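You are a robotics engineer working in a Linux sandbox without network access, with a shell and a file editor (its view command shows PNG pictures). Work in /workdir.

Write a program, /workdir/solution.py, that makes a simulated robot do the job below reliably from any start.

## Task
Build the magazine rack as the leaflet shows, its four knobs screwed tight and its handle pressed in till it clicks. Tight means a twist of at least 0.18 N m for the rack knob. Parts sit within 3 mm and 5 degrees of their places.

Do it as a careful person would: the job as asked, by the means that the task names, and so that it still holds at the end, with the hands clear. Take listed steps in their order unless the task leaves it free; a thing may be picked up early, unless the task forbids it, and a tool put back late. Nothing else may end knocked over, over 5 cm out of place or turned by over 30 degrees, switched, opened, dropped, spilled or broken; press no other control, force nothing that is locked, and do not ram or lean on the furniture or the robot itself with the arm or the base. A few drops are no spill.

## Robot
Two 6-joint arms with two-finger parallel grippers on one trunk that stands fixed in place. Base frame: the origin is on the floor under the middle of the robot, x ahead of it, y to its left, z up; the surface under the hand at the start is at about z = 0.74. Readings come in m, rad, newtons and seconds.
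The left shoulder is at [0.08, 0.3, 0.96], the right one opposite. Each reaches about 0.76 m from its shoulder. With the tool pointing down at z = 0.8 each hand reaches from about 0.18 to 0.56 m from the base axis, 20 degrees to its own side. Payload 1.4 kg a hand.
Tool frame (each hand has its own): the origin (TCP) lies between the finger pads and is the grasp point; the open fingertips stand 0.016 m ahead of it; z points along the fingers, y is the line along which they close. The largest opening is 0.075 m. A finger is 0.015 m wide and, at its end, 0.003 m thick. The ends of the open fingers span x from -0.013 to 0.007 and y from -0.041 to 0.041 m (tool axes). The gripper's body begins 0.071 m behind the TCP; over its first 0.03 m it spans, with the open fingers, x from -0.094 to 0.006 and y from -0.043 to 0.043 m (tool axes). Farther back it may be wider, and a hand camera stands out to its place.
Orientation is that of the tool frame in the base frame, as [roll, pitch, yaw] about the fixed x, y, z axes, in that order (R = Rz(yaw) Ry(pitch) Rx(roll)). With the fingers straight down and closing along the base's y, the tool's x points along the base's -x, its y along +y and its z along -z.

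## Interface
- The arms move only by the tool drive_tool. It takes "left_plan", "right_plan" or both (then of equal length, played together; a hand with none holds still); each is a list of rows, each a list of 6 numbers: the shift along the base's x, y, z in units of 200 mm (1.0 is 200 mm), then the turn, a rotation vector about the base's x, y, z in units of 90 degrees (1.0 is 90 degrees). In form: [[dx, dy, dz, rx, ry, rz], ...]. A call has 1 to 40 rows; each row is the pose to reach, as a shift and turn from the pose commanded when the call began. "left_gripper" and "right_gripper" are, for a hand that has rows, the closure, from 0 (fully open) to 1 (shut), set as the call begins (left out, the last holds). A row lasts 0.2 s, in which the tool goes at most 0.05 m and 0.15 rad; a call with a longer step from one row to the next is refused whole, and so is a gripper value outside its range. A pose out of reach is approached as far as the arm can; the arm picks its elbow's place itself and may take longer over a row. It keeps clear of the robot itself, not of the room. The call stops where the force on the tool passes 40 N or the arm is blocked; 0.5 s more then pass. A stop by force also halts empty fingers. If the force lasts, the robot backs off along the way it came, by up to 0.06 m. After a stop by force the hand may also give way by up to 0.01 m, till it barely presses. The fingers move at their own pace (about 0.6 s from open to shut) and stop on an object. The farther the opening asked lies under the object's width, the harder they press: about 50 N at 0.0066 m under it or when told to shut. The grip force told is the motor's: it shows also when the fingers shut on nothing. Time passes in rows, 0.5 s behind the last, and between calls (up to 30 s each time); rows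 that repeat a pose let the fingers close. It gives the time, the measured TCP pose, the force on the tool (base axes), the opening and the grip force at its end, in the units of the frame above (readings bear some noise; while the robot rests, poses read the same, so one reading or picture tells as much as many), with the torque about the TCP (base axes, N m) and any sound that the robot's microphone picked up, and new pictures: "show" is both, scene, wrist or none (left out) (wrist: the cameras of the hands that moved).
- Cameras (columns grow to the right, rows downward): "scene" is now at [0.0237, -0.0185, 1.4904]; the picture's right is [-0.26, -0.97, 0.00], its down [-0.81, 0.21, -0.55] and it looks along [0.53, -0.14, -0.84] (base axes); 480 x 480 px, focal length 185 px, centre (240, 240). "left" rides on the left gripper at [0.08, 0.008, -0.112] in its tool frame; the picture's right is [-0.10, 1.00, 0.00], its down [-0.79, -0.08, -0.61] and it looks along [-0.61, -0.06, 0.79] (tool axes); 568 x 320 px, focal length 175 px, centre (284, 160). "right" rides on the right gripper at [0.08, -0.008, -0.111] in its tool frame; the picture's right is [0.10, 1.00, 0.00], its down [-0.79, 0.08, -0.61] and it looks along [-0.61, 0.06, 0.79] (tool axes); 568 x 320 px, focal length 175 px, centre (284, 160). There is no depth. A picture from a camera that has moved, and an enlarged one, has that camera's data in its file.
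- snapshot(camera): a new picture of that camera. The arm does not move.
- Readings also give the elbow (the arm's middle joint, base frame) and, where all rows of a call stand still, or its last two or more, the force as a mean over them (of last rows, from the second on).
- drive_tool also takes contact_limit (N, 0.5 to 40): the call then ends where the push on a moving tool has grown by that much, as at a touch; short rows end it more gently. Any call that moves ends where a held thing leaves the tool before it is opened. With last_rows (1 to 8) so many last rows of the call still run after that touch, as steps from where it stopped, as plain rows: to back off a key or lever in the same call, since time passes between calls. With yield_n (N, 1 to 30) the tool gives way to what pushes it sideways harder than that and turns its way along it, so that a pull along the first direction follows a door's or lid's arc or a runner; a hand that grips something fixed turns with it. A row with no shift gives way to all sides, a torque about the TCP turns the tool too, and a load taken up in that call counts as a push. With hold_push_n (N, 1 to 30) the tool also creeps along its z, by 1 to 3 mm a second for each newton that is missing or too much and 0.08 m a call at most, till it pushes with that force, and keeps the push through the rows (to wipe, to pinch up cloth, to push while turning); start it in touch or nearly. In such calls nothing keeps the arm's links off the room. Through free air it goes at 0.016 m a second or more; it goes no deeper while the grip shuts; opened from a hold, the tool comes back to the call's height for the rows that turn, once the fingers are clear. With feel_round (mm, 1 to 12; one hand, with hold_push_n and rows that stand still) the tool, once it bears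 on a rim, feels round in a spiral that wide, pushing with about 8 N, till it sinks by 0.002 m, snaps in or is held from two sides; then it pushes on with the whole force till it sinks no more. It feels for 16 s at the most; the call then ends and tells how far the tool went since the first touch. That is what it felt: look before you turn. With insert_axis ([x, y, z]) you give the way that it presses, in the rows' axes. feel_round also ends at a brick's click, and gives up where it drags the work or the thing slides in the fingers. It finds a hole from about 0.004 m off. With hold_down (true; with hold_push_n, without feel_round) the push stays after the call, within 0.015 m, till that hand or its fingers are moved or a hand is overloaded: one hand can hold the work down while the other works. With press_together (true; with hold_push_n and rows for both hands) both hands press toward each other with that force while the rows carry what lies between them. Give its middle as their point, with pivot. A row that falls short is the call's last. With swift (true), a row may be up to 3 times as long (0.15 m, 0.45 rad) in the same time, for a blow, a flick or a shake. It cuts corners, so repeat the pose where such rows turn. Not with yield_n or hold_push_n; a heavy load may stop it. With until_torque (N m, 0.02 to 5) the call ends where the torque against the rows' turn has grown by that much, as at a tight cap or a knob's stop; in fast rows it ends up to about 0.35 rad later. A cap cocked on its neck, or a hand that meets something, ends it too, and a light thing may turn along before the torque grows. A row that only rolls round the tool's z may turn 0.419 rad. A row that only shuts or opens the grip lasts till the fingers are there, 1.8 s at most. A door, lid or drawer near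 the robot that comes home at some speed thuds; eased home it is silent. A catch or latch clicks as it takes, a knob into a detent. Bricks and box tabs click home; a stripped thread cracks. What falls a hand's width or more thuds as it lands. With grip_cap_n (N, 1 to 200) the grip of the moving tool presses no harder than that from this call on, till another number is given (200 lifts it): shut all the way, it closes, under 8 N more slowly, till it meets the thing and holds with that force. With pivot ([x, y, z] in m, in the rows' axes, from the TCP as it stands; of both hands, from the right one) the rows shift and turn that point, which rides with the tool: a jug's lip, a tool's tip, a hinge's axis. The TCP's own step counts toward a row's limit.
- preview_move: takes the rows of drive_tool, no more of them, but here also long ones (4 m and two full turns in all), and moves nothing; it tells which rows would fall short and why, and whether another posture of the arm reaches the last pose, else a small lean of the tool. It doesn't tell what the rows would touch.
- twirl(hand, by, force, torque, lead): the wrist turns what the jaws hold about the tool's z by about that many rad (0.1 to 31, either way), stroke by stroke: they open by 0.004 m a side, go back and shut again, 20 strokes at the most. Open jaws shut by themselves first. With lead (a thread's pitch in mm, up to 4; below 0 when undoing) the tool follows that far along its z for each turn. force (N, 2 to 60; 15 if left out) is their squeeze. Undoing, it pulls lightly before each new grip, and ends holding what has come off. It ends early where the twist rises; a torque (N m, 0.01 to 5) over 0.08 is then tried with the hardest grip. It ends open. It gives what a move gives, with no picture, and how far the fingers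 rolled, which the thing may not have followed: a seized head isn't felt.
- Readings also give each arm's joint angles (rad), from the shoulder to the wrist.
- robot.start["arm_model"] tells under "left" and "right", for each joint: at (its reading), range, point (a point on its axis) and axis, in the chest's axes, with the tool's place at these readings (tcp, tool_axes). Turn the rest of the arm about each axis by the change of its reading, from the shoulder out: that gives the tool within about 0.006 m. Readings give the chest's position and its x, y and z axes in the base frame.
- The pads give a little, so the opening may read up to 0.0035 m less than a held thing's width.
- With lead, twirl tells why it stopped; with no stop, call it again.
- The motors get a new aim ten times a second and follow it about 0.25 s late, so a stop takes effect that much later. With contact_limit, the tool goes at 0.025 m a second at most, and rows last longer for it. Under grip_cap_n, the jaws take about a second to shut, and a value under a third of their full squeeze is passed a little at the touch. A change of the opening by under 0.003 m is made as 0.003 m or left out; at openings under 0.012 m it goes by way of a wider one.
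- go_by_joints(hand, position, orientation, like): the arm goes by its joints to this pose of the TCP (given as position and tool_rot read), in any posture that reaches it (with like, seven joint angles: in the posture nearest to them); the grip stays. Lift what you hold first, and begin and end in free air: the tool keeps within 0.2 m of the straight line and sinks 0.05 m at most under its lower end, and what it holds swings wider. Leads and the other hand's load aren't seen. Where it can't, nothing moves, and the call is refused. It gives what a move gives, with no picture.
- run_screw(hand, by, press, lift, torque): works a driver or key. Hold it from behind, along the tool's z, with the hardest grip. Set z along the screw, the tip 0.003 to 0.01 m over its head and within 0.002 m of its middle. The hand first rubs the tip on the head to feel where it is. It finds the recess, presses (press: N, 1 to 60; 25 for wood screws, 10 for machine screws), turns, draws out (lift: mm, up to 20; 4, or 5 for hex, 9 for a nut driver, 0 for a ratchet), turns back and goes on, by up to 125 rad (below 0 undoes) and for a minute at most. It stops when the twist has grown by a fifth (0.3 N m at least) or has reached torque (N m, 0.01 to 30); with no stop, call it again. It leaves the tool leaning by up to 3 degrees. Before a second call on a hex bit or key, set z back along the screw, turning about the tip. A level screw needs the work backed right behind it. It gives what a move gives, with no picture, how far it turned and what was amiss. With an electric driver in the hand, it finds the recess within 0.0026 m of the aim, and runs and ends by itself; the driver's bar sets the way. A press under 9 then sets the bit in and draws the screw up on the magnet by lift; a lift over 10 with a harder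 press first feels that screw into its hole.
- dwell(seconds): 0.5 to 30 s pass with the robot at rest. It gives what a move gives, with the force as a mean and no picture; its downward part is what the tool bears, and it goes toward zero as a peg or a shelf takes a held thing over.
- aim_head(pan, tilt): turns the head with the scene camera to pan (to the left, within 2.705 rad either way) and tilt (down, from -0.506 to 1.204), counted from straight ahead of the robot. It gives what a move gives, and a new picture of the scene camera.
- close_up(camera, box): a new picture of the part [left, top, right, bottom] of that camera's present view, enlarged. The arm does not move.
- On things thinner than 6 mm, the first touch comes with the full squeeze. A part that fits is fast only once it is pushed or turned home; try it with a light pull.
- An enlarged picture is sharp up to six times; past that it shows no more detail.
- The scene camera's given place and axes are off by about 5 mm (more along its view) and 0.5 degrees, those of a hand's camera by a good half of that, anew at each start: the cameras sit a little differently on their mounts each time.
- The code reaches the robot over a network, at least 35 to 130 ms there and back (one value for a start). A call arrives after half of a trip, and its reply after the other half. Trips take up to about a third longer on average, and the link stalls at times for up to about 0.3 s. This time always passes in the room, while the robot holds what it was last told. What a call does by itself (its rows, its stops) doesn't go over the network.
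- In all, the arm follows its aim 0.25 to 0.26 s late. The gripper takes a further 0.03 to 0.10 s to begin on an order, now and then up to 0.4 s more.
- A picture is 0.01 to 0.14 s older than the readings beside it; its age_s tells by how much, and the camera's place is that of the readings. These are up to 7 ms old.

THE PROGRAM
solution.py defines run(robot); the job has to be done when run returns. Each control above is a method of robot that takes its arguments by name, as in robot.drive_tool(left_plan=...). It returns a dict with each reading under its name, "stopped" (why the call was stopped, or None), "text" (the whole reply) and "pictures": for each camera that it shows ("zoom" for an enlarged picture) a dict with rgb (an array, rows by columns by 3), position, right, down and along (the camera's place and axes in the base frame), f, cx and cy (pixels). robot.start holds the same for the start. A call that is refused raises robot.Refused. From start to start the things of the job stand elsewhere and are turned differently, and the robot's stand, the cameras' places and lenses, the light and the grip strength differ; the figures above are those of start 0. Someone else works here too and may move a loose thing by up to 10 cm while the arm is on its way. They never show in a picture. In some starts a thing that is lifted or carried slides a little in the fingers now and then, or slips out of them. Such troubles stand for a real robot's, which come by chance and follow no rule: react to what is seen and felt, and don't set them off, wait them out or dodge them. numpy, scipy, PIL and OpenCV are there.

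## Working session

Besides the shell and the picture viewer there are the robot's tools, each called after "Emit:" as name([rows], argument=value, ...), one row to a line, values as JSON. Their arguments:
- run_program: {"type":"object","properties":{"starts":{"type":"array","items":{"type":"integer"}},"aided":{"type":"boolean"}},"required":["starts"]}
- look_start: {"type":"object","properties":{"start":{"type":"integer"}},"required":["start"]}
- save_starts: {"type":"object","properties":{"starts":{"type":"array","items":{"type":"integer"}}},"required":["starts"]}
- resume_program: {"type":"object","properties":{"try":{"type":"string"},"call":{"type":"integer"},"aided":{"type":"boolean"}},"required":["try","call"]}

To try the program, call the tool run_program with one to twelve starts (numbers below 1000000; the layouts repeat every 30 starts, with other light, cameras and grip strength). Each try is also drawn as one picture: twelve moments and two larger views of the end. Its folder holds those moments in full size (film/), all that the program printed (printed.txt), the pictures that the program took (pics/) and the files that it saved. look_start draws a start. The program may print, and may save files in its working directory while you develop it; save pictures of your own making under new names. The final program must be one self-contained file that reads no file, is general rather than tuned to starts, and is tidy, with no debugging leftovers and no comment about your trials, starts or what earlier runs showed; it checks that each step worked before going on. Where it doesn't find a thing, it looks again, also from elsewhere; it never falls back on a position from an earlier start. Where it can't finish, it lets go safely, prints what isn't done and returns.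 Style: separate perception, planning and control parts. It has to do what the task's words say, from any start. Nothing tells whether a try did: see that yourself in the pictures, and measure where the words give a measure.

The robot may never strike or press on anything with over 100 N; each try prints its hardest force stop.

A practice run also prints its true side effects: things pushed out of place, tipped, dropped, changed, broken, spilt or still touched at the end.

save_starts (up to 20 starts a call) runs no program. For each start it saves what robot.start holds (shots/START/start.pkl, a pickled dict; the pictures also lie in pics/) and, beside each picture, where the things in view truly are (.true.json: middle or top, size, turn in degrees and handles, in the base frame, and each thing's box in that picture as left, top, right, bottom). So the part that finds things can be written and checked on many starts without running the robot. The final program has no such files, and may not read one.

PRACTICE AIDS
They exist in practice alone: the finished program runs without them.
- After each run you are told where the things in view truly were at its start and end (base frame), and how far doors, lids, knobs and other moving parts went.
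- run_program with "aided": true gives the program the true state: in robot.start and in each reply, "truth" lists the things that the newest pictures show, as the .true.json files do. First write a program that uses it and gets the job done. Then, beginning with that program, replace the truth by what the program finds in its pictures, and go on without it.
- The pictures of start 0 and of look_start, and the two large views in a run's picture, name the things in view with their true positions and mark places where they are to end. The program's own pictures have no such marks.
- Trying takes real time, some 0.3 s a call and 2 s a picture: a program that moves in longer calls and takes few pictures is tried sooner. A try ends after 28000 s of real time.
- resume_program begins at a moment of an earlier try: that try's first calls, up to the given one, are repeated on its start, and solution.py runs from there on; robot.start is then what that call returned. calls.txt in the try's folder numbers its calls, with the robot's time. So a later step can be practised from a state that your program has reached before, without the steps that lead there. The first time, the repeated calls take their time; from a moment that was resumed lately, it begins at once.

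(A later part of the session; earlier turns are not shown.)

```bash
cd /workdir && cat src/p3_map.py
```

```text
def footprint(pose, size, margin=0.0):
    return apply(pose, np.array([(1, 1, 0), (-1, 1, 0), (-1, -1, 0), (1, -1, 0)]) * (np.array(size) / 2 + margin))


class TopView:
    """Scene pictures laid out on a level plane, each cell marked by its colour."""

    CELL = 2 * MM
    CORNER = np.array([0.16, -0.84])
    CELLS = (480, 840)

    def __init__(self, views, height):
        self.eye, self.z = views[0].camera.place, TABLE_Z + height
        self.places = self.CORNER + np.stack(np.meshgrid(*map(np.arange, self.CELLS), indexing="ij"), -1) * self.CELL
        points = np.dstack([self.places, np.full(self.CELLS, self.z)])
        features, inset = np.tile(COLOURS[UNKNOWN], (*self.CELLS, 1)), np.zeros(self.CELLS)
        for view in views:
            pixels = view.project(points)[0]
            inside = np.minimum(pixels, view.size - 1 - pixels).min(-1)
            better = inside > inset
            features[better], inset[better] = view.features(pick(view.rgb, pixels))[better], inside[better]
        red, blue, bright = (features / COLOUR_SCALE).transpose(2, 0, 1)
        self.green = (abs(red) < 0.08) & (abs(blue) < 0.11)
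        self.brass = (blue < -0.27) & (red > 0.1)
        self.wood = (red > 0.22) & (red - blue > 0.17) & ~self.brass
        self.blue = (red < 0.105) & (blue - red > 0.1)
        self.white = (red > 0.08) & (abs(red - blue + 0.02) < 0.1) & (bright > -0.1)

    def blobs(self, mask, thinnest):
        """The places of each connected patch, largest first."""
        disc = cv2.getStructuringElement(cv2.MORPH_ELLIPSE, (int(thinnest / self.CELL) | 1,) * 2)
        count, numbers = cv2.connectedComponents(cv2.morphologyEx(mask.astype(np.uint8), cv2.MORPH_OPEN, disc))
        return sorted((self.places[numbers == k] for k in range(1, count)), key=len, reverse=True)

    def hidden_by(self, corner_sets, margin=0.0):
        """The cells that lie behind convex sets of points, as seen from the camera."""
        mask = np.zeros(self.CELLS, np.uint8)
        for corners in corner_sets:
            rays = corners - self.eye
            flat = self.eye[:2] + rays[:, :2] * (self.z - self.eye[2]) / np.minimum(rays[:, 2:], -0.05)
            cells = ((flat - self.CORNER) / self.CELL).round().astype(np.int32)
            cv2.fillConvexPoly(mask, cv2.convexHull(np.ascontiguousarray(cells[:, ::-1])), 1)
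        return cv2.dilate(mask, np.ones((2 * int(margin / self.CELL) + 1,) * 2)) > 0

    def explained_by(self, bodies, margin=3 * MM):
        return self.hidden_by([apply(b.pose, solid.corners) for b in bodies for solid in b.shape.solids], margin)

    def rectangles(self, mask, size, count):
        """The poses at which a rectangle covers most of the mask, best first."""
        half = int(np.hypot(*size[:2]) / 2 / self.CELL) + 8
        x, y = np.mgrid[-half:half + 1, -half:half + 1] * self.CELL
        best, yaws = np.zeros(self.CELLS, np.float32), np.zeros(self.CELLS)
        for yaw in np.arange(-90, 90, 2 if size[0] > size[1] else 180) * DEG:
            beyond = np.maximum(abs(x * np.cos(yaw) + y * np.sin(yaw)) - size[0] / 2,
                                abs(y * np.cos(yaw) - x * np.sin(yaw)) - size[1] / 2) - 2 * MM
            kernel = np.where(beyond < 0, 1.0, -0.4 * (beyond < 8 * MM)) / (beyond < 0).sum()
            score = cv2.filter2D(mask.astype(np.float32), -1, kernel.astype(np.float32), borderType=cv2.BORDER_CONSTANT)
            yaws[score > best] = yaw
            best = np.maximum(best, score)
        poses = []
        while len(poses) < count and best.max() > 0.12:
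            cell = np.unravel_index(best.argmax(), self.CELLS)
            poses.append(on_table(*self.places[cell], yaws[cell]))
            best[self.hidden_by([footprint(poses[-1], size, 8 * MM) + UP * (self.z - TABLE_Z)])] = 0
        return poses


def find_table(top):
    """The pose and shape of the green table top, or None."""
    patches = [blob for blob in top.blobs(top.green, 14 * MM) if len(blob) > 500]
    if not patches:
        return None
    (x, y), (length, width), angle = cv2.minAreaRect((np.vstack(patches) / MM).astype(np.float32))
    size = (length * MM, width * MM, 0.0)
    cloth = block((-size[0] / 2, -size[1] / 2, -MM), (size[0] / 2, size[1] / 2, 0), GREEN)
    return on_table(x * MM, y * MM, angle * DEG), Shape([cloth], size=size)


def find_leaflet(top, table):
    """The pose and shape of the leaflet, a card that leans back from the middle of its foot, or None."""
    patches = top.blobs(top.white & top.hidden_by([footprint(table.pose, table.shape.size, -0.02)]), 6 * MM)
    patches = [patch for patch in patches if len(patch) > 1500 and patch[:, 0].mean() > table.place[0]]
    if not patches:
        return None
    paper = patches[0]

    def in_frame(yaw):
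        return paper @ turn(z=yaw)[:2, :2]

    yaw = min(np.arange(-30, 30) * DEG, key=lambda a: np.ptp(np.percentile(in_frame(a)[:, 0], (0.2, 8))))
    flat = in_frame(yaw)
    foot = flat[flat[:, 0] < np.percentile(flat[:, 0], 0.2) + 0.03]
    half, back, height = np.ptp(foot[:, 1]) / 2, 0.135, 0.265
    corners = [(x + t, y, z) for x, z in ((0, 0), (back, height)) for y in (-half, half) for t in (0, 3 * MM)]
    beads = [beads_along((0.012, y, 0), (back + 0.012, y, height), 0.015)[::2] for y in np.linspace(-half, half, 20)]
    pose = turn(z=yaw) @ shift(foot[:, 0].min(), foot[:, 1].min() + half, TABLE_Z)
    return pose, Shape([Solid(corners, UNKNOWN)], beads)


class Calibration:
    """Kalman filter for how far a tool truly lies from its reading.

    The state has the joints' zero errors, a shift of the whole arm, a shift and a turn
    of the tool, and the joints' play, which is forgotten as they move.
    """

    LASTING = np.r_[np.array([1.0, 1.0, 1.0, 1.5, 1.5, 2.0]) * DEG, [8 * MM] * 3, [4 * MM] * 3, [1.5 * DEG] * 3]
    PLAY = np.array([0.25, 0.25, 0.25, 0.5, 0.5, 0.5]) * DEG
    MEMORY = 0.5

    def __init__(self, kinematics):
        self.kinematics = kinematics
        self.state = np.zeros(21)
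        self.covariance = np.diag(np.r_[self.LASTING, self.PLAY] ** 2)
        self.joints = None

    def _model(self, pose):
        jacobian = self.kinematics.jacobian(self.kinematics.joints(pose))
        return np.hstack([jacobian, np.vstack([pose[:3, :3].T, np.zeros((3, 3))]), np.eye(6), jacobian])

    def true_pose(self, reading):
        return reading @ from_twist(self._model(reading) @ self.state)

    def reading_for(self, pose):
        reading = pose
        for _ in range(2):
            reading = pose @ inverse(from_twist(self._model(reading) @ self.state))
        return reading

    def spread(self, reading):
        """The doubt about the tool's pose, grown by the way it has come since the last look."""
        joints = self.kinematics.joints(reading)
        way = np.inf if self.joints is None else norm(joints - self.joints) + 0.1
        kept = np.r_[np.ones(15), np.full(6, np.exp(-way / self.MEMORY))]
        self.joints = joints
        self.state = self.state * kept
        self.covariance = self.covariance * np.outer(kept, kept) + np.diag(np.r_[np.zeros(15), self.PLAY ** 2] * (1 - kept ** 2))
        model = self._model(reading)
        return np.linalg.cholesky(model @ self.covariance @ model.T + 1e-10 * np.eye(6))

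    def learn(self, reading, twist, covariance):
        """Takes over a fit that started from the present estimate and its spread."""
        model = self._model(reading)
        before = model @ self.covariance @ model.T + 1e-10 * np.eye(6)
        gain = self.covariance @ model.T @ np.linalg.inv(before)
        self.state = self.state + gain @ twist
        self.covariance = self.covariance - gain @ (before - covariance) @ gain.T


class Eyes:
    """Takes the pictures and keeps the world up to date with them."""

    HEAD_TILT = 1.05
    MAX_ZOOM = 6
    GOOD_SHARE = 0.55

    def __init__(self, robot, world):
        self.robot, self.world = robot, world
        self.scene = Body("scene")
        self.frames = {}
        self.mounts = {}
        self.calibrations = {side: Calibration(hand.kinematics) for side, hand in world.hands.items()}

    def open(self, readings):
        """Turns the head to the table and notes each camera's whole view and place."""
        picture = self.robot.aim_head(pan=0.0, tilt=self.HEAD_TILT)["pictures"]["scene"]
        self.scene.local = camera_pose(picture)
        self.frames["scene"] = View(picture, self.scene)
        for side, hand in self.world.hands.items():
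            picture = self.robot.start["pictures"][side]
            hand.camera.local = self.mounts[side] = inverse(readings[side]) @ camera_pose(picture)
            self.frames[side] = View(picture, hand.camera)

    def view(self, camera, points=None):
        """A new picture of one camera, enlarged as far as it still shows the points."""
        frame = self.frames[camera.name]
        pixels = np.array([(0, 0), frame.size]) if points is None else frame.project(points)[0].clip(0, frame.size)
        share = max((np.ptp(pixels, axis=0) / frame.size).max() + 0.03, 1 / self.MAX_ZOOM)
        if share > 0.9:
            return View(self.robot.snapshot(camera=camera.name)["pictures"][camera.name], camera, frame.balance)
        size = np.ceil(frame.size * share)
        corner = np.clip((pixels.min(0) + pixels.max(0) - size) / 2, 0, frame.size - size).round()
        box = [int(v) for v in (*corner, *(corner + size))]
        return View(self.robot.close_up(camera=camera.name, box=box)["pictures"]["zoom"], camera, frame.balance)

    def extent(self, body):
        return np.vstack([apply(b.pose, solid.corners) for b in self.world.things(body) for solid in b.shape.solids])

    def fit(self, views, freedoms, bodies=None):
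        return Fit(views, bodies or self.world.things(), self.world.scenery(), freedoms)

    # ---- The whole table

    def survey(self):
        """Checks that each loose thing is where it was, and seeks those that are not."""
        world = self.world
        views = [self.view(self.scene, footprint(on_table(0.55, y), (0.7, 0.66, 0))) for y in (0.32, -0.36)]
        if not world.known(world.table):
            self._find_furniture(TopView(views, 0))
        loose = [body for body in world.things() if body.parent is None]
        if loose:
            fit = self.fit(views, {body: sliding(body, 1.5 * MM, 0.5 * DEG) for body in loose})
            shifted = [body for body in loose if norm(fit.result(body)[0][:3]) > 2 * MM]
            fit.undo()
            for body in loose:
                found, expected = fit.counts(world.things(body))
                if (body in shifted or found < 0.7 * expected) and not self.locate(body, 6 * MM, 3 * DEG):
                    world.lose(body)
        top = TopView(views, 0.012) if world.missing else None
        for body in [body for body in world.kit if body in world.missing]:
            self._seek(body, top)

    def _find_furniture(self, top):
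        for body, find in ((self.world.table, find_table), (self.world.leaflet, lambda t: find_leaflet(t, self.world.table))):
            found = find(top)
            if found is None:
                break
            body.local, body.shape = found
            if body in self.world.missing:
                self.world.missing.remove(body)
        if not self.world.known(self.world.table):
            raise Trouble("the table is not to be seen")

    def _seek(self, body, top):
        world = self.world
        colour = {TRAY: top.blue, STAND: top.blue, KNOB: top.brass}.get(body.shape, top.wood)
        others = world.things() + [world.leaflet] * world.known(world.leaflet)
        mask = colour & top.hidden_by([footprint(world.table.pose, world.table.shape.size, -4 * MM)])
        for pose in top.rectangles(mask & ~top.explained_by(others), body.shape.size, 3):
            body.put(pose)
            world.missing.remove(body)
            if self.locate(body, 6 * MM, 2.5 * DEG):
                return
            world.missing.append(body)

    def locate(self, body, shifts=2 * MM, turns=1 * DEG):
        """Places one loose thing exactly, in an enlarged scene picture; tells whether it is there."""
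        fit = self.fit([self.view(self.scene, self.extent(body))], {body: sliding(body, shifts, turns)},
                       self.world.things(body))
        if fit.share() < 0.45:
            fit.undo()
        return fit.share() >= 0.45

    def level_scene_camera(self):
        """Corrects the scene camera's height and lean by the things that stand on the table."""
        world = self.world
        loose = [body for body in world.things() if body.parent is None]
        groups = ([world.base], [world.tray], [world.stand], world.rails, world.knobs)
        views = [self.view(self.scene, np.vstack([self.extent(b) for b in group if b in loose]))
                 for group in groups if set(group) & set(loose)]
        if not views:
            raise Trouble("none of the things is to be seen")
        leaning = carried_over(freedom((0, 0, 8 * MM), (0.6 * DEG, 0.6 * DEG, 0)), shift(*-loose[0].place) @ self.scene.pose)
        self.fit(views, {self.scene: leaning, **{body: sliding(body, 3 * MM, 1 * DEG) for body in loose}})

    # ---- The hands

    def measure_mount(self, hand):
        """Finds where a hand's camera sits from the look of its own open fingers."""
        tips = apply(hand.tool.pose, [(x, y, z) for x, z in ((0.01, 0.03), (-0.02, -0.03)) for y in (-0.06, 0.06)])
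        fit = Fit([self.view(hand.camera, tips)], hand.fingers, hand.bodies(), {hand.camera: freedom(3 * MM, 0.3 * DEG)})
        if fit.share() < self.GOOD_SHARE:
            fit.undo()
        return fit.share() >= self.GOOD_SHARE

    def look(self, hand, freedoms=None, details=()):
        """Finds a hand's true pose in its camera's picture, along with other free frames.

        Each of the details, a camera and some points, adds an enlarged picture.
        """
        views = [self.view(camera, points) for camera, points in (*details, (hand.camera, None))]
        readings = {other: view.reading @ inverse(self.mounts[other.side])
                    for view in views for other in self.world.hands.values() if view.camera is other.camera}
        spreads = {}
        for other, reading in readings.items():
            spreads[other.tool] = self.calibrations[other.side].spread(reading)
            other.set(self.calibrations[other.side].true_pose(reading), other.opening)
        fit = self.fit(views, {**spreads, **(freedoms or {})})
        standing = [body for body in self.world.things() if not body.rides_on(hand.tool)]
        found, expected = fit.counts(standing, views[-1])
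        if found < 0.4 * expected - 4:
            fit.undo()
            raise Trouble(f"the {hand.side} hand's camera does not show what it should")
        for other, reading in readings.items():
            self.calibrations[other.side].learn(reading, *fit.result(other.tool))
        return fit

    def watch(self, hand, body):
        """Finds the hand's pose beside a part that it is about to take."""
        root = body.root
        freedoms = {root: sliding(root, 1 * MM, 0.5 * DEG)}
        if body.shape is KNOB:
            freedoms[body] = sliding(body, 2 * MM, 0)
        if self.look(hand, freedoms, [(self.scene, self.extent(root))]).share([body]) < 0.4:
            raise Trouble(f"the {body.name} is no longer where it was")

    def sight(self, hand, seat, looseness=1.0):
        """Measures a hand's load and its seat on the base, from the head and from both hands."""
        load, base = hand.load, self.world.base
        length, width, height = load.shape.size
        lowest = TABLE_Z + (0.03 if load.shape is RAIL else RAIL_TOP if load.shape is KNOB else 0)
        flat = footprint(seat, (length, width, 0), np.array([0.02, 0.02, 0]))[:, :2]
        points = np.array([(x, y, z) for x, y in flat for z in (lowest, self.extent(load)[:, 2].max())])
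        cameras = [self.scene, self.world.partner(hand).camera] + [hand.camera] * (length == width)
        for scale in (looseness, 4):
            slip = carried_over(scale * freedom((1.5 * MM, 0.5 * MM, 1.5 * MM), (0.5 * DEG, 2 * DEG, 0.5 * DEG)), load.local)
            if load.shape is KNOB:
                slip = sliding(load, scale * 1.2 * MM, 0)
            fit = self.look(hand, {base: sliding(base, scale * 0.7 * MM, scale * 0.2 * DEG), load: slip},
                            [(camera, points) for camera in cameras])
            if fit.share([load]) > 0.45:
                return
        if fit.share([load]) < 0.3:
            raise Trouble(f"the {load.name} does not lie in the fingers as it should")
```

```bash
cd /workdir && cat src/p4_plan.py
```

```text
# =============================================================================
# PLANNING
# =============================================================================

JOINT_MARGIN = 0.09
FINGER_SOLIDS = finger_shape(1).solids
FINGER_CORNERS = np.vstack([solid.corners for solid in FINGER_SOLIDS])
HAND_CORNERS = np.array([corner for low, high in HAND_BLOCKS for corner in itertools.product(*zip(low, high))])


def box_distance(points, low, high):
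    beyond = np.maximum(low - points, points - high)
    return norm(np.maximum(beyond, 0)) + np.minimum(beyond.max(-1), 0)


def gap_between(beads, others):
    low, high = beads[:, :3].min(0), beads[:, :3].max(0)
    others = others[box_distance(others[:, :3], low, high) < 0.1]
    return (cdist(beads[:, :3], others[:, :3]) - beads[:, 3:] - others[:, 3]).min(initial=0.05)


def fingertip_level(pose, opening):
    finger = FINGER_CORNERS + (0, opening / 2, 0)
    return apply(pose, [finger, finger * (1, -1, 1)])[..., 2].min()


def hand_gap(pose, opening, beads):
    """The least distance from a hand to the beads, up to 0.05 m."""
    local = apply(inverse(pose), beads[:, :3])
    near = box_distance(local, np.array([-0.1, -0.065, -0.2]), np.array([0.11, 0.065, 0.02])) < 0.05 + beads[:, 3]
    local, radii = local[near], beads[near, 3]
    gaps = box_distance(local[:, None], HAND_BLOCKS[:, 0], HAND_BLOCKS[:, 1]).min(1)
    folded = np.c_[local[:, 0], abs(local[:, 1]) - opening / 2, local[:, 2], np.ones(len(local))]
    under = fingertip_level(pose, opening) - beads[near, 2]
    for solid in FINGER_SOLIDS:
        gaps = np.minimum(gaps, np.maximum((folded @ solid.planes.T).max(1), under))
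    return (gaps - radii).min(initial=0.05)


def arm_gap(hand, pose, opening, beads, load=None):
    """The least distance from an arm, its hand and its load (beads in the tool frame) to the beads."""
    _, fore, link, _ = hand.kinematics.links(hand.kinematics.joints(pose))
    limbs = np.vstack([apply(fore, np.outer(np.linspace(0, Kinematics.FORE, 9), UP)),
                       apply(link, [(x, 0, z) for x in (0, -0.05) for z in (0.035, Kinematics.LINK)])])
    gap = min(hand_gap(pose, opening, beads), gap_between(np.c_[limbs, np.full(len(limbs), 0.04)], beads),
              apply(pose, HAND_CORNERS)[:, 2].min() - TABLE_Z)
    if load is not None:
        gap = min(gap, gap_between(np.c_[apply(pose, load[:, :3]), load[:, 3]], beads))
    return gap


def line(start, end, pitch=0.015):
    """Poses along the straight way from one pose to another, without the first."""
    twist = difference(start, end)
    count = int(max(norm(twist[:3]), 0.2 * norm(twist[3:])) / pitch) + 1
    return [displaced(start, twist * (k + 1) / count) for k in range(count)]


def raised(pose, height):
    return shift(z=height) @ pose


def holding(hand, pose, height=0.0):
    """The tool pose that has a hand's load at some height over a pose."""
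    return raised(pose, height) @ inverse(hand.load.local)


def in_reach(hand, *poses):
    return all(hand.margin(pose) > JOINT_MARGIN for pose in poses)


def leaned_into_reach(hand, pose):
    """The pose, leaning away from the shoulder no more than is needed to reach it, or None."""
    heading = hand.kinematics.heading_to(pose[:3, 3])
    for lean in np.arange(0, 66, 5) * DEG:
        leaning = displaced(pose, np.r_[0, 0, 0, lean * np.sin(heading), -lean * np.cos(heading), 0])
        if in_reach(hand, leaning):
            return leaning
    return None


def above(hand, pose, height):
    """A pose to come down from, or to rise to."""
    over = leaned_into_reach(hand, raised(pose, height))
    return raised(pose, height) if over is None else over


def plan_route(hand, goal, beads, opening):
    """Poses that lead a hand and its load to the goal, round or over the beads."""
    kinematics, start = hand.kinematics, hand.tool.pose
    load = None if hand.load is None else hand.load.beads(hand.load.local)
    ends = np.array([kinematics.joints(start), kinematics.joints(goal)])
    lows = np.vstack([(0, 0, FINGERTIP)] + ([] if load is None else [load[:, :3]]))

    def gap(pose):
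        return min(arm_gap(hand, pose, opening, beads, load), apply(pose, lows)[:, 2].min() - TABLE_Z)

    stops = []
    for end in (start, goal):
        inward = unit((kinematics.foot - end[:3, 3]) * (1, 1, 0))
        stops += [shift(*(inward * back + UP * up)) @ end for back in (0, 0.06, 0.14)
                  for up in (0, 0.03, 0.07, 0.12, 0.17, 0.23, 0.3) if back + up > 0 and end[2, 3] + up < 1.22]
    stops = [leaned_into_reach(hand, stop) for stop in stops]
    nodes = np.vstack([ends] + [kinematics.joints(stop) for stop in stops if stop is not None and gap(stop) > 0])
    weights = np.array([0.45, 0.45, 0.35, 0.25, 0.2, 0.15])
    end_gaps, end_places = np.array([gap(start), gap(goal)]), np.array([start[:3, 3], goal[:3, 3]])

    def leg(a, b):
        count = int(norm((nodes[b] - nodes[a]) * weights) / 0.015) + 1
        return [kinematics.links(joints)[3] for joints in np.linspace(nodes[a], nodes[b], count + 1)[1:]]

    def toll(poses):
        """The price of passing close to things; near the ends the hand may be as close as it is there."""
        total = 0.0
        for pose in poses:
            away = norm((end_places - pose[:3, 3]) * (1, 1, 0.2))
            room = gap(pose)
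            if room < min(10 * MM, (end_gaps - 3 * MM + 0.1 * away).min()):
                return np.inf
            total += 2 * max(0.03 - room, 0)
        return total

    costs = cdist(nodes * weights, nodes * weights) + 0.02
    checked = np.zeros(costs.shape, bool)
    while True:
        distances, before = dijkstra(costs, indices=0, return_predecessors=True)
        if np.isinf(distances[1]):
            raise Trouble(f"the {hand.side} hand has no clear way")
        chain = [1]
        while chain[0] != 0:
            chain.insert(0, before[chain[0]])
        pairs = list(zip(chain, chain[1:]))
        if all(checked[pair] for pair in pairs):
            return [pose for pair in pairs for pose in leg(*pair)][:-1] + [goal]
        for a, b in pairs:
            if not checked[a, b]:
                costs[a, b] = costs[b, a] = costs[a, b] + toll(leg(a, b))
                checked[a, b] = checked[b, a] = True


def rest_pose(hand):
    """Drawn back and turned aside, out of the scene camera's view of the table."""
    heading = hand.outward * 55 * DEG
    return tool_pose(hand.kinematics.foot + (0.25 * np.cos(heading), 0.25 * np.sin(heading), 0.08), heading, 20 * DEG)


def merit(hand, pose, opening, beads, rise, caution=1.0):
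    """How good a pose is to come down to from some height: minus infinity if it is out of reach or blocked."""
    margin = min(hand.margin(pose), hand.margin(raised(pose, rise))) if pose[2, 2] < 0.2 else 0
    if margin < caution * JOINT_MARGIN:
        return -np.inf
    gap = min(arm_gap(hand, raised(pose, height), opening, beads) for height in (0, rise / 2, rise))
    if gap < caution * 3 * MM:
        return -np.inf
    joints = hand.kinematics.joints(pose)
    return min(gap, 18 * MM) / (6 * MM) + min(margin, 0.22) / 0.1 - 0.3 * abs(joints[5]) - 0.3 * abs(joints[4])


def best_of(options, complaint):
    """The rest of the option whose first item, its merit, is greatest."""
    options = [option for option in options if option[0] > -np.inf]
    if not options:
        raise NoPlan(complaint)
    return max(options, key=lambda option: option[0])[1:]


def plan_lookout(world, hand, target, aside):
    """A pose above all things from which a hand's camera sees a place from the side and, by choice, from beyond."""
    beads, options = world.obstacles(), []
    for beyond, skew, roll in itertools.product(np.arange(0.12, -0.2, -0.06), (0, 20, 35), range(-30, 61, 15)):
        eye = np.array([target[0] + beyond, target[1] + hand.outward * aside, TABLE_Z + 0.33])
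        sight = unit(target - eye)
        past_fingers = turn(z=hand.outward * roll * DEG) @ turn(x=-hand.outward * skew * DEG) @ turn(y=(14 + skew / 2) * DEG)
        pose = tool_pose(eye, np.arctan2(sight[1], sight[0]), np.arccos(-sight[2])) @ past_fingers
        pose = pose @ shift(*-hand.camera.local[:3, 3])
        options.append((merit(hand, pose, hand.opening, beads, 0) + 20 * beyond - abs(roll) / 60, pose))
    return best_of(options, f"the {hand.side} hand has no place to look from")[0]


# ---- The base

def base_gap(world, pose, beads):
    """The room round the base at a pose, on the table and beside the beads."""
    half = np.array(BASE_SIZE[:2]) / 2
    beside = (box_distance(apply(inverse(pose), beads[:, :3])[:, :2], -half, half) - beads[:, 3]).min()
    top = np.array(world.table.shape.size[:2]) / 2
    corners = apply(inverse(world.table.pose), footprint(pose, BASE_SIZE))[:, :2]
    return min(beside, 4 * (4 * MM - box_distance(corners, -top, top).max()))


def plan_base_way(world):
    """Poses that slide the base to where both hands can work over it from straight above."""
    beads = world.obstacles(but=world.things(world.base) + world.knobs)
    beads = beads[beads[:, 2] < TABLE_Z + 0.05]
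    feet = [hand.kinematics.foot[:2] for hand in world.hands.values()]
    places = [(x, y, yaw * DEG) for x in np.arange(0.33, 0.5, 0.006) for y in np.arange(-0.12, 0.121, 0.008)
              for yaw in range(78, 103, 4)]

    def cost(x, y, yaw):
        pose = on_table(x, y, yaw)
        gap = base_gap(world, pose, beads)
        stretch = cdist(apply(pose, [(*post, 0) for post in POSTS])[:, :2], feet).min(1).max()
        flaws = ((x - 0.33) / 0.05, y / 0.05, (yaw - np.pi / 2) / (8 * DEG),
                 max(stretch - 0.43, 0) / 0.02, max(0.035 - gap, 0) / 0.012)
        return np.square(flaws).sum() + 1000 * max(0.01 - gap, 0)

    goal = np.array(min(places, key=lambda place: cost(*place)))
    start = np.r_[world.base.place[:2], yaw_of(world.base.pose)]
    goal[2] = start[2] + wrap(goal[2] - start[2], np.pi)

    def way(via):
        stops = [on_table(*place) for place in (start, via, goal)]
        return line(stops[0], stops[1], 0.012) + line(stops[1], stops[2], 0.012)

    def way_cost(poses):
        return 0.1 * len(poses) + sum((max(0.02 - base_gap(world, pose, beads), 0) / 0.01) ** 2 for pose in poses)

    vias = [(x, (start[1] + goal[1]) / 2 + aside, yaw) for x in np.linspace(start[0], goal[0], 5)
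            for aside in np.arange(-0.06, 0.061, 0.015) for yaw in np.linspace(start[2], goal[2], 5)]
    return min(map(way, vias), key=way_cost)


POST_GRIP_HEIGHT, POST_OPENING, POST_RISE = 0.118, 0.040, 0.07


def plan_drag(world, way):
    """A grip for each hand on a post, one at either end of the base, and how many poses of the way they can go."""
    base, ranges = world.base, {}
    beads = world.obstacles(but=world.things(base))
    for (side, hand), post in itertools.product(world.hands.items(), POSTS):
        place = apply(base.pose, (*post, POST_GRIP_HEIGHT))
        others = np.vstack([b.beads() for b in world.things(base)])
        others = np.vstack([beads, others[norm(others[:, :2] - place[:2]) > 0.012]])
        options = [(0, -np.inf, None)]
        for tilt, span in itertools.product(range(15, 60, 10), range(-75, 76, 15)):
            pose = tool_pose(place, hand.kinematics.heading_to(place) + span * DEG, tilt * DEG)
            worth = merit(hand, pose, POST_OPENING, others, 0.02)
            if worth > -np.inf:
                grip = inverse(base.pose) @ pose
                poses = [step @ grip for step in way]
                count = len(list(itertools.takewhile(
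                    lambda p: in_reach(hand, p) and hand_gap(p, POST_OPENING, beads) > 8 * MM, poses)))
                options.append((count, worth - tilt / 40, grip))
        ranges[side, post] = options
    plans = []
    for left, right in itertools.product(POSTS, POSTS):
        count = min(max(option[0] for option in ranges[key]) for key in (("left", left), ("right", right)))
        apart = apply(base.pose, (*left, 0)) - apply(base.pose, (*right, 0))
        ends_apart = apply(way[-1], (*left, 0)) - apply(way[-1], (*right, 0))
        if left[0] != right[0] and count and apart[1] > -0.03 and ends_apart[1] > 0:
            best = {side: max((o for o in ranges[side, post] if o[0] >= count), key=lambda o: o[1])
                    for side, post in (("left", left), ("right", right))}
            plans.append((10 * count + sum(o[1] for o in best.values()), {world.hands[s]: o[2] for s, o in best.items()}, count))
    return best_of(plans, "the posts of the base are out of reach")


# ---- Taking and placing the parts

def spins(count):
    return [turn(z=2 * np.pi * k / count) for k in range(count)]


def knob_hold(tilt):
    """The fingers' lowest corner stays just over the knob's foot, and close to its axis."""
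    return tool_pose((-0.009 * np.sin(tilt), 0, 4 * MM + FINGERTIP * np.cos(tilt) + FINGER_EDGE * np.sin(tilt)), 0, tilt)


@dataclass
class Handling:
    """How a kind of part is gripped and fitted."""

    width: float  # between the pads
    opening: float  # of the fingers as they come and go
    rise: float  # frees it from its holder or seat
    likes: list  # the motions that leave it the same
    holds: list  # tool poses in its frame, each after its cost
    pegs: list  # its points that have to meet their holes or studs
    depth: float  # how high over its seat they meet them
    play: float  # how far aside they may be and still go in
    pushes: tuple  # the heights over its seat that it is pushed toward, one after the other
    home: float  # under this height over its seat it has gone in


TILTS = np.arange(0, 56, 5) * DEG
STEEP_TILTS = np.array([55, 62, 70, 80, 90]) * DEG  # for parts that have fallen over
HANDLING = {
    SPINDLE: Handling(SPINDLE_WIDTH, 0.028, 0.05,
                      [end @ spin for end in (np.eye(4), shift(z=SPINDLE_LENGTH) @ turn(x=np.pi)) for spin in spins(24)],
                      [(4 * abs(tilt - 10 * DEG) + 80 * abs(height - 0.112), tool_pose(UP * height, 0, tilt))
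                       for tilt in (*TILTS[2:10], *STEEP_TILTS, *-STEEP_TILTS) for height in (0.112, 0.128, 0.088)],
                      [(0, 0, 0)], BASE_SIZE[2] - HOLE_FLOOR, 2.2 * MM, (-3 * MM, -7 * MM), 3 * MM),
    RAIL: Handling(RAIL_SIZE[1], 0.04, 0.05, spins(2),
                   [(3 * tilt + 60 * abs(x), tool_pose((x, 0, 0.019), 0, tilt))
                    for tilt in TILTS for x in np.arange(-0.09, 0.1, 0.03)],
                   [(x, 0, 0) for x in (-POST_X, POST_X)], STUD_TOP - POST_TOP, 1.3 * MM,
                   (23.5 * MM, -4 * MM, -9 * MM), 2 * MM),
    KNOB: Handling(KNOB_SIZE[0] + MM, 0.042, 0.04, spins(24),
                   [(4 * tilt, knob_hold(tilt)) for tilt in (*TILTS, *STEEP_TILTS[1:])],
                   [(0, 0, 0)], STUD_TOP - RAIL_TOP, 1.3 * MM, (1.5 * MM,), 7.3 * MM),
    HANDLE: Handling(GRIP_WIDTH, 0.045, 0.06, spins(2),
                     [(3 * tilt + 60 * abs(x) + 3 * abs(roll), shift(x, 0, GRIP_HEIGHT) @ turn(x=roll) @ tool_pose((0, 0, 0), 0, tilt))
                      for tilt in TILTS for x in (0, -0.035) for roll in np.arange(-90, 91, 15) * DEG],
                     [(x, 0, 0) for x in (-LEG_X, LEG_X)], BASE_SIZE[2] - HOLE_FLOOR, 2.2 * MM,
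                     (8 * MM, -3 * MM, -7 * MM), 4 * MM),
}
BEST_MERIT = 5.2
FIRST_STROKE = 8  # of a knob's like turns


def peg_offsets(part, pose):
    pegs = HANDLING[part.shape].pegs
    return apply(part.pose, pegs) - apply(pose, pegs)


def best_take(hand, shape, pose, hold, beads):
    """The merit and the tool pose to take a part with a hold, the fingertips staying over what it rests on."""
    handling = HANDLING[shape]
    floor = min(apply(pose, solid.corners)[:, 2].min() for solid in shape.solids)
    options = [(-np.inf, None)]
    for take in (pose @ like @ hold for like in handling.likes):
        if take[2, 2] < -0.4 and abs(take[2, 1]) < 0.45:
            take = raised(take, max(floor + 3.1 * MM - fingertip_level(take, handling.opening), 0))
            options.append((merit(hand, take, handling.opening, beads, handling.rise), take))
    return max(options, key=lambda option: option[0])


def best_leave(hand, shape, grip, seats, beads, stroke, caution=1.0):
    """The merit and the pose for a held part at one of the seats, the first ones by choice, with room for a stroke."""
    handling, options = HANDLING[shape], [(-np.inf, None)]
    rise = handling.depth + 0.015 if stroke else handling.rise
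    for rank, seat in enumerate(seats):
        poses = [seat @ like for like in handling.likes]
        merits = [merit(hand, pose @ grip, handling.opening, beads, rise, caution) for pose in poses]
        merits = np.min([np.roll(merits, k) for k in range(stroke + 1)], 0)
        options.append((merits.max() - 0.3 * rank, poses[merits.argmax()]))
    return max(options, key=lambda option: option[0])


def plan_fetch(world, parts, seats, stroke=0):
    """The hand, the part and the tool pose to take it with, such that it can go on to one of the seats."""
    options = [(-np.inf,)]
    for part, hand in itertools.product(parts if seats else [], world.hands.values()):
        beads = world.obstacles(but=[part])
        for cost, hold in sorted(HANDLING[part.shape].holds, key=lambda option: option[0]):
            cost += 8 * norm(part.place - seats[0][:3, 3])
            if 2 * BEST_MERIT - cost < max(option[0] for option in options):
                break
            worth, take = best_take(hand, part.shape, part.pose, hold, beads)
            if worth > -np.inf:
                worth += best_leave(hand, part.shape, inverse(part.pose) @ take, seats, beads, stroke)[0]
                options.append((worth - cost, hand, part, take))
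    return best_of(options, f"no {parts[0].name} can be brought to its place" if parts else "a part is missing")


def plan_leave(world, hand, seats, stroke=0):
    """The pose in which a hand can best put its load on one of the seats."""
    load = hand.load
    option = best_leave(hand, load.shape, inverse(load.local), seats, world.obstacles(but=[load]), stroke, 0.2)
    return best_of([option], f"the {load.name} cannot be brought to its place")[0]


# ---- The knobs

def finished_beads(world, pose, but=()):
    """The obstacles as they will be once the rack stands at a pose."""
    rack = [(BASE, np.eye(4))] + [(shape, seat) for shape in (RAIL, KNOB) for seat in SEATS[shape]]
    return np.vstack([world.obstacles(but=[world.base, *world.spindles, *world.rails, *but])]
                     + [Body("part", shape, pose @ seat).beads() for shape, seat in rack])


def handy(world, pose, beads):
    """Whether some hand could take a knob that stands at a pose from nearly straight above."""
    return any(best_take(hand, KNOB, pose, hold, beads)[0] > 2
               for hand in world.hands.values() for _, hold in HANDLING[KNOB].holds[:4:3])


def distance_from_way(places, way):
    half = np.array(BASE_SIZE[:2]) / 2
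    return np.min([box_distance(apply(inverse(pose), places)[..., :2], -half, half) for pose in way], 0)


def in_the_way(world, knob, way):
    now = distance_from_way(knob.place, [world.base.pose])
    return distance_from_way(knob.place, way) < min(0.026, now - MM)


def free_spots(world, knob, way):
    """Poses on the table, beside the base's way, where a knob can wait for its turn; the best first."""
    now, later = world.obstacles(but=[knob]), finished_beads(world, way[-1], [knob])
    spots = np.array([(x, y, TABLE_Z) for x in np.arange(0.25, 0.6, 0.015) for y in np.arange(-0.6, 0.6, 0.015)])
    top, low = np.array(world.table.shape.size[:2]) / 2, now[now[:, 2] < TABLE_Z + 0.05]
    room = np.min([(cdist(spots[:, :2], low[:, :2]) - low[:, 3]).min(1), distance_from_way(spots, way),
                   -box_distance(apply(inverse(world.table.pose), spots)[:, :2], -top, top)], 0)
    options = []
    for hand in world.hands.values():
        foot = hand.kinematics.foot
        crowd = sum(other.place[1] * foot[1] > 0 and not in_the_way(world, other, way)
                    for other in world.waiting(KNOB) if other is not knob)
        appeal = 60 * np.minimum(room, 0.055) - norm(spots - knob.place) - 3 * abs(norm((spots - foot)[:, :2]) - 0.33)
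        appeal[(room < 0.032) | (spots[:, 1] * foot[1] < 0)] = -np.inf
        for _ in range(6):
            k = appeal.argmax()
            if appeal[k] > -np.inf and handy(world, shift(*spots[k]), later):
                options.append((appeal[k] - 2 * (crowd >= 2), shift(*spots[k])))
            appeal[norm(spots - spots[k]) < 0.035] = -np.inf
    return [spot for _, spot in sorted(options, key=lambda option: -option[0])]


def plan_strokes(world, knob):
    """The hand to turn a knob on its stud, and its poses in the knob's frame along one clockwise stroke."""
    handling, options = HANDLING[KNOB], []
    beads = world.obstacles(but=[knob, world.base, *world.spindles, *world.rails])
    for hand, (cost, hold) in itertools.product(world.hands.values(), handling.holds[:8]):
        ahead = hand.kinematics.heading_to(knob.place) - yaw_of(knob.pose)
        grips = [shift(z=2 * MM) @ turn(z=ahead + angle) @ hold for angle in np.linspace(88, -88, 11) * DEG]
        merits = [merit(hand, knob.pose @ grip, handling.opening, beads, 0.01) for grip in grips]
        for free, stroke in itertools.groupby(zip(merits, grips), key=lambda option: option[0] > -np.inf):
            merits, stroke = zip(*stroke)
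            if free and len(stroke) > 3:
                options.append((len(stroke) + 0.5 * min(merits) - cost, hand, stroke))
    return best_of(options, "a knob cannot be turned")
```

```bash
cd /workdir && cat src/p5_control.py; cat devwrap.py
```

```text
# =============================================================================
# CONTROL
# =============================================================================

FAST, SLOW, CREEP = 0.036, 0.012, 0.004  # metres a row


def span(twists):
    """The length of a move, a turn counting as the way of a point 0.28 m from its axis."""
    return np.maximum(norm(twists[..., :3]), 0.28 * norm(twists[..., 3:]))


class Arms:
    """Sends true tool poses to the motors and keeps the hands' models at their readings."""

    ROW_UNITS = np.r_[[0.2] * 3, [np.pi / 2] * 3]
    MAX_ROWS = 24
    LOST, DRIFT = 6.0, 0.3  # variances of an aim, in those of a reading

    def __init__(self, robot, world, calibrations):
        self.robot, self.world, self.calibrations = robot, world, calibrations
        self.reply = None
        self.sounds = []
        self.note(robot.start)
        self.aims = {hand: self.reading(hand) for hand in world.hands.values()}
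        self.doubts = dict.fromkeys(self.aims, self.LOST)

    def note(self, reply):
        """Takes over the readings of a reply."""
        self.reply = reply
        self.sounds += [row for row in reply["text"].splitlines() if row.startswith("heard")]
        for side, hand in self.world.hands.items():
            reading = self.reading(hand)
            hand.set(self.calibrations[side].true_pose(reading), reply[side + "_width"])
            hand.misreading = hand.kinematics.joints(reading) - hand.kinematics.joints(hand.tool.pose)

    def _follow_aim(self, hand, twist, pressing):
        """Keeps track of the pose that the motors aim at, which the rows count from and the readings scatter about."""
        aim = displaced(self.aims[hand], twist)
        error = difference(aim, self.reading(hand))
        if self.reply["stopped"] or span(error) > (0.025 if pressing else 6 * MM):
            gain, self.doubts[hand] = 1.0, self.LOST
        else:
            gain = 0.0 if pressing else self.doubts[hand] / (self.doubts[hand] + 1)
            self.doubts[hand] = (1 - gain) * self.doubts[hand] + self.DRIFT
        self.aims[hand] = displaced(aim, gain * error)

    def reading(self, hand):
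        pose = shift(*self.reply[hand.side + "_position"])
        pose[:3, :3] = Rotation.from_euler("xyz", self.reply[hand.side + "_tool_rot"]).as_matrix()
        return pose

    def twist_felt(self, hand):
        """The torque against a clockwise turn about the vertical."""
        return self.reply[hand.side + "_wrist_torque"][2]

    def play(self, twists, openings=None, pressing=False, **options):
        """One call of the motors, with a list of twists for each hand; tells why it stopped early, if it did."""
        for hand, rows in twists.items():
            options[hand.side + "_plan"] = (np.array(rows) / self.ROW_UNITS).tolist()
        for hand, opening in (openings or {}).items():
            options[hand.side + "_gripper"] = float(np.clip(1 - opening / MAX_OPENING, 0, 1))
        try:
            self.note(self.robot.drive_tool(**options))
        except self.robot.Refused as refusal:
            raise Trouble(f"a move was refused: {refusal}") from refusal
        for hand, rows in twists.items():
            self._follow_aim(hand, rows[-1], pressing)
        for hand in twists:
            self._check_load(hand)
        return self.reply["stopped"]

    def _check_load(self, hand):
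        load = hand.load
        if load is not None and hand.opening < HANDLING[load.shape].width / 2:
            hand.load = None
            self.world.lose(load)
            raise Trouble(f"the {load.name} slipped out of the fingers")

    def drive(self, paths, pace, rests=0, openings=None, **options):
        """Moves hands together through lists of poses of equal length; tells why it stopped early, if it did."""
        tracks = {hand: [self.aims[hand]] + [self.calibrations[hand.side].reading_for(pose) for pose in poses]
                  for hand, poses in paths.items()}
        legs = {hand: np.array([difference(a, b) for a, b in zip(track, track[1:])]) for hand, track in tracks.items()}
        lengths = np.max([span(leg) for leg in legs.values()], 0)
        marks = np.r_[0, np.cumsum(lengths + 1e-9)]
        ticks = np.interp(np.linspace(0, marks[-1], int(marks[-1] / pace) + 2), marks, np.arange(len(marks)))
        ticks = np.r_[ticks, [ticks[-1]] * rests] * (1 - 1e-9)
        rows = {hand: [displaced(tracks[hand][int(t)], legs[hand][int(t)] * (t % 1)) for t in ticks] for hand in paths}
        for first in range(0, len(ticks) - 1, self.MAX_ROWS):
            stopped = self.play({hand: [difference(poses[first], pose) for pose in poses[first + 1:][:self.MAX_ROWS]]
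                                 for hand, poses in rows.items()}, openings, **options)
            if stopped:
                return stopped
        return None

    def move(self, hand, *poses, pace=SLOW, rests=0, opening=None, **options):
        """A move that nothing should stop."""
        stopped = self.drive({hand: poses}, pace, rests, None if opening is None else {hand: opening}, **options)
        if stopped:
            raise Trouble(f"the {hand.side} hand was stopped: {stopped}")

    def travel(self, hand, goal, opening=None):
        """Goes to a pose by a way that is clear of all known things."""
        route = plan_route(hand, goal, self.world.obstacles(hand), hand.opening)
        self.move(hand, *route, pace=FAST, rests=2)
        if opening is not None:
            self.open(hand, opening)

    def settle(self, hand, goal, within=1 * MM, tries=2):
        """Repeats small moves till the tool is read to be at the goal."""
        for _ in range(tries):
            error = difference(hand.tool.pose, goal)
            if max(norm(error[:3]), 0.1 * norm(error[3:])) < within:
                break
            self.move(hand, goal, rests=1)

    def line_up(self, hand, pose, height):
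        """Holds a load over a pose, correcting till its pegs are read to be well within their play."""
        for _ in range(4):
            self.move(hand, holding(hand, pose, height), rests=1)
            if norm(peg_offsets(hand.load, pose)[:, :2]).max() < 0.65 * HANDLING[hand.load.shape].play:
                break

    def feel(self, hand, goal, push):
        """Creeps toward a pose; tells whether something was met on the way."""
        return self.drive({hand: [goal]}, CREEP, pressing=True, contact_limit=push) is not None

    def swing(self, hand, poses, opening, **options):
        """A quick stroke through the poses, one row each, while the fingers go to an opening."""
        rows = [difference(self.aims[hand], self.calibrations[hand.side].reading_for(pose)) for pose in poses]
        stopped = self.play({hand: rows[:1] + rows}, {hand: opening}, swift=True, **options)
        if stopped:
            raise Trouble(f"the {hand.side} hand was stopped: {stopped}")

    def open(self, hand, opening):
        if abs(hand.opening - opening) > 3 * MM:
            self.play({hand: np.zeros((1, 6))}, {hand: opening}, grip_cap_n=200)

    def shut(self, hand, force=200):
        self.play({hand: np.zeros((3, 6))}, {hand: 0.0}, grip_cap_n=force)




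# ---------------- development wrapper ----------------
import pickle as _pickle, time as _time, traceback as _tb, os as _os
np.set_printoptions(suppress=True, precision=1, linewidth=200)
_LOG = open('log.txt', 'w')
def LOG(*a): print(*a, file=_LOG, flush=True)
def TW(x): return np.r_[x[:3] * 1000, np.degrees(x[3:])].round(1)
_TIMES = {}
class _Proxy:
    def __init__(s, r, n=0): s.r, s.n, s.start, s.Refused, s.truth, s.clock = r, n, r.start, r.Refused, r.start.get('truth'), 0
    def __getattr__(s, name):
        def call(**k):
            s.n += 1; t0 = _time.time()
            try: rep = getattr(s.r, name)(**k)
            except s.Refused as e:
                LOG(f'#{s.n} {name} REFUSED {e}'); raise
            kind = name + str(k.get('camera', ''))[:5]; _TIMES.setdefault(kind, []).append(_time.time() - t0)
            if rep.get('truth'): s.truth = rep['truth']
            if 'left_position' in rep:
                s.clock = rep['clock']
                o = {a: (round(b, 2) if isinstance(b, float) else b) for a, b in k.items() if not a.endswith('_plan') and b != 200}
                t = f"#{s.n} {rep['clock']:.0f}s {name if name != 'drive_tool' else ''} {o if o else ''}"
                for h in ('left', 'right'):
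                    if h + '_plan' in k or k.get('hand') == h:
                        if h + '_plan' in k: t += f" {h[0].upper()} {len(k[h + '_plan'])}r {TW(np.array(k[h + '_plan'][-1]) * Arms.ROW_UNITS)}"
                        t += f" p{np.array(rep[h + '_position']) * 1000} F{np.array(rep[h + '_wrist_force'])} T{np.array(rep[h + '_wrist_torque']).tolist()} w{rep[h + '_width'] * 1000:.1f} g{rep[h + '_gripper_force']:.0f}"
                extra = [l for l in rep['text'].split('\n') if not l.startswith(('left_', 'right_', 'clock', 'chest', 'head pan', 'truth', 'stopped in row')) and 'joints allow' not in l]
                LOG(t, ('STOP ' + str(rep['stopped'])[11:(22 if 'as much as was asked' in rep['stopped'] else 300)]) if rep['stopped'] else '', '|'.join(extra)[:400])
            return rep
        return call
_Fit = Fit
_ROBOT = None
class Fit(_Fit):
    def __init__(s, *a, **k):
        t = _time.process_time(); super().__init__(*a, **k)
        ims = []
        for v in s.views:
            im = cv2.resize(v.rgb.clip(0, 255).astype(np.uint8), None, fx=1.5, fy=1.5, interpolation=cv2.INTER_CUBIC)
            for o in s.outlines:
                if o.view is v:
                    for p, m in zip(v.project(o.points())[0], o.matched):
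                        cv2.circle(im, tuple(int(x) for x in (((p + .5) * 1.5 - .5) * 16).round()), 14, (0, 255, 255) if m else (255, 0, 0), -1, cv2.LINE_AA, 4)
            ims.append(cv2.copyMakeBorder(im, 0, int(max(w.size[1] for w in s.views) * 1.5) - im.shape[0], 0, 0, cv2.BORDER_CONSTANT))
        _os.makedirs('fits', exist_ok=True); name = f'fits/{_ROBOT.n}'
        while _os.path.exists(name + '.jpg'): name += 'b'
        cv2.imwrite(name + '.jpg', np.hstack(ims)[..., ::-1])
        LOG(f'   {name} {_time.process_time() - t:.1f}s', [s.counts(None, v) for v in s.views],
            *[f'{f.name}{TW(s.result(f)[0])}{s.counts([b for b in s.bodies if b.rides_on(f)])}' for f in list(s.freedoms)[:4]])
def _names(): return {k: v for k, v in globals().items() if isinstance(v, (type, Shape)) and getattr(v, '__module__', __name__) == Shape.__module__}
def SAVE(b, tag):
    ids = {id(v): k for k, v in _names().items()}; ids[id(_ROBOT)] = '_ROBOT'
    class P(_pickle.Pickler):
        def persistent_id(s, o): return ids.get(id(o))
    with open(f'state_{_ROBOT.n}.pkl', 'wb') as f: P(f).dump(b)
    LOG(f'== checkpoint {tag} call {_ROBOT.n} t={_ROBOT.clock:.0f}')
def LOAD(path):
    class U(_pickle.Unpickler):
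        def persistent_load(s, k): return globals()[k]
    return U(open(path, 'rb')).load()
_TRUE = {'base': ('magazine rack base', .083), 'spindle': ('spindle', .07), 'rail': ('rack rail', .01), 'knob': ('rack knob', .011), 'handle': ('rack handle', .1155)}
def CHECK(b, bodies=None):
    for body in bodies or b.world.things():
        if body.name in _TRUE and _ROBOT.truth:
            n, z = _TRUE[body.name]; c = apply(body.pose, UP * z)
            T = [t for t in _ROBOT.truth if t['name'] == n]
            if T:
                t = min(T, key=lambda t: norm(c - t['centre']))
                LOG(f"   truth {body.name} at {np.array(t['centre']) * 1000} err {(c - t['centre']) * 1000} yaw {yaw_of(body.pose) / DEG:.1f}/{t['yaw']} tilt {lean_of(body.pose) / DEG:.1f}/{t.get('tilt')}")
_print = print
def print(*a, **k):
    if 'file' not in k: LOG('!!', *a); a = (f'#{_ROBOT.n}',) + a
    _print(*a, **k)
UNTIL = None
def STEP(self, name):
    SAVE(self, name)
    if UNTIL and UNTIL(self, name): raise KeyboardInterrupt
_run = run
def run(robot):
    global _ROBOT
    _ROBOT = _Proxy(robot, int(RESUME.split('_')[-1][:-4]) if RESUME else 0)
    try: main(LOAD(RESUME) if RESUME else Builder(_ROBOT))
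    except KeyboardInterrupt: pass
    except Exception: LOG(_tb.format_exc()); print(_tb.format_exc()[-200:])
    LOG('real time', {k: (len(v), round(sum(v))) for k, v in _TIMES.items()}, 'cpu', round(_time.process_time()), 'sim', _ROBOT.clock)
```

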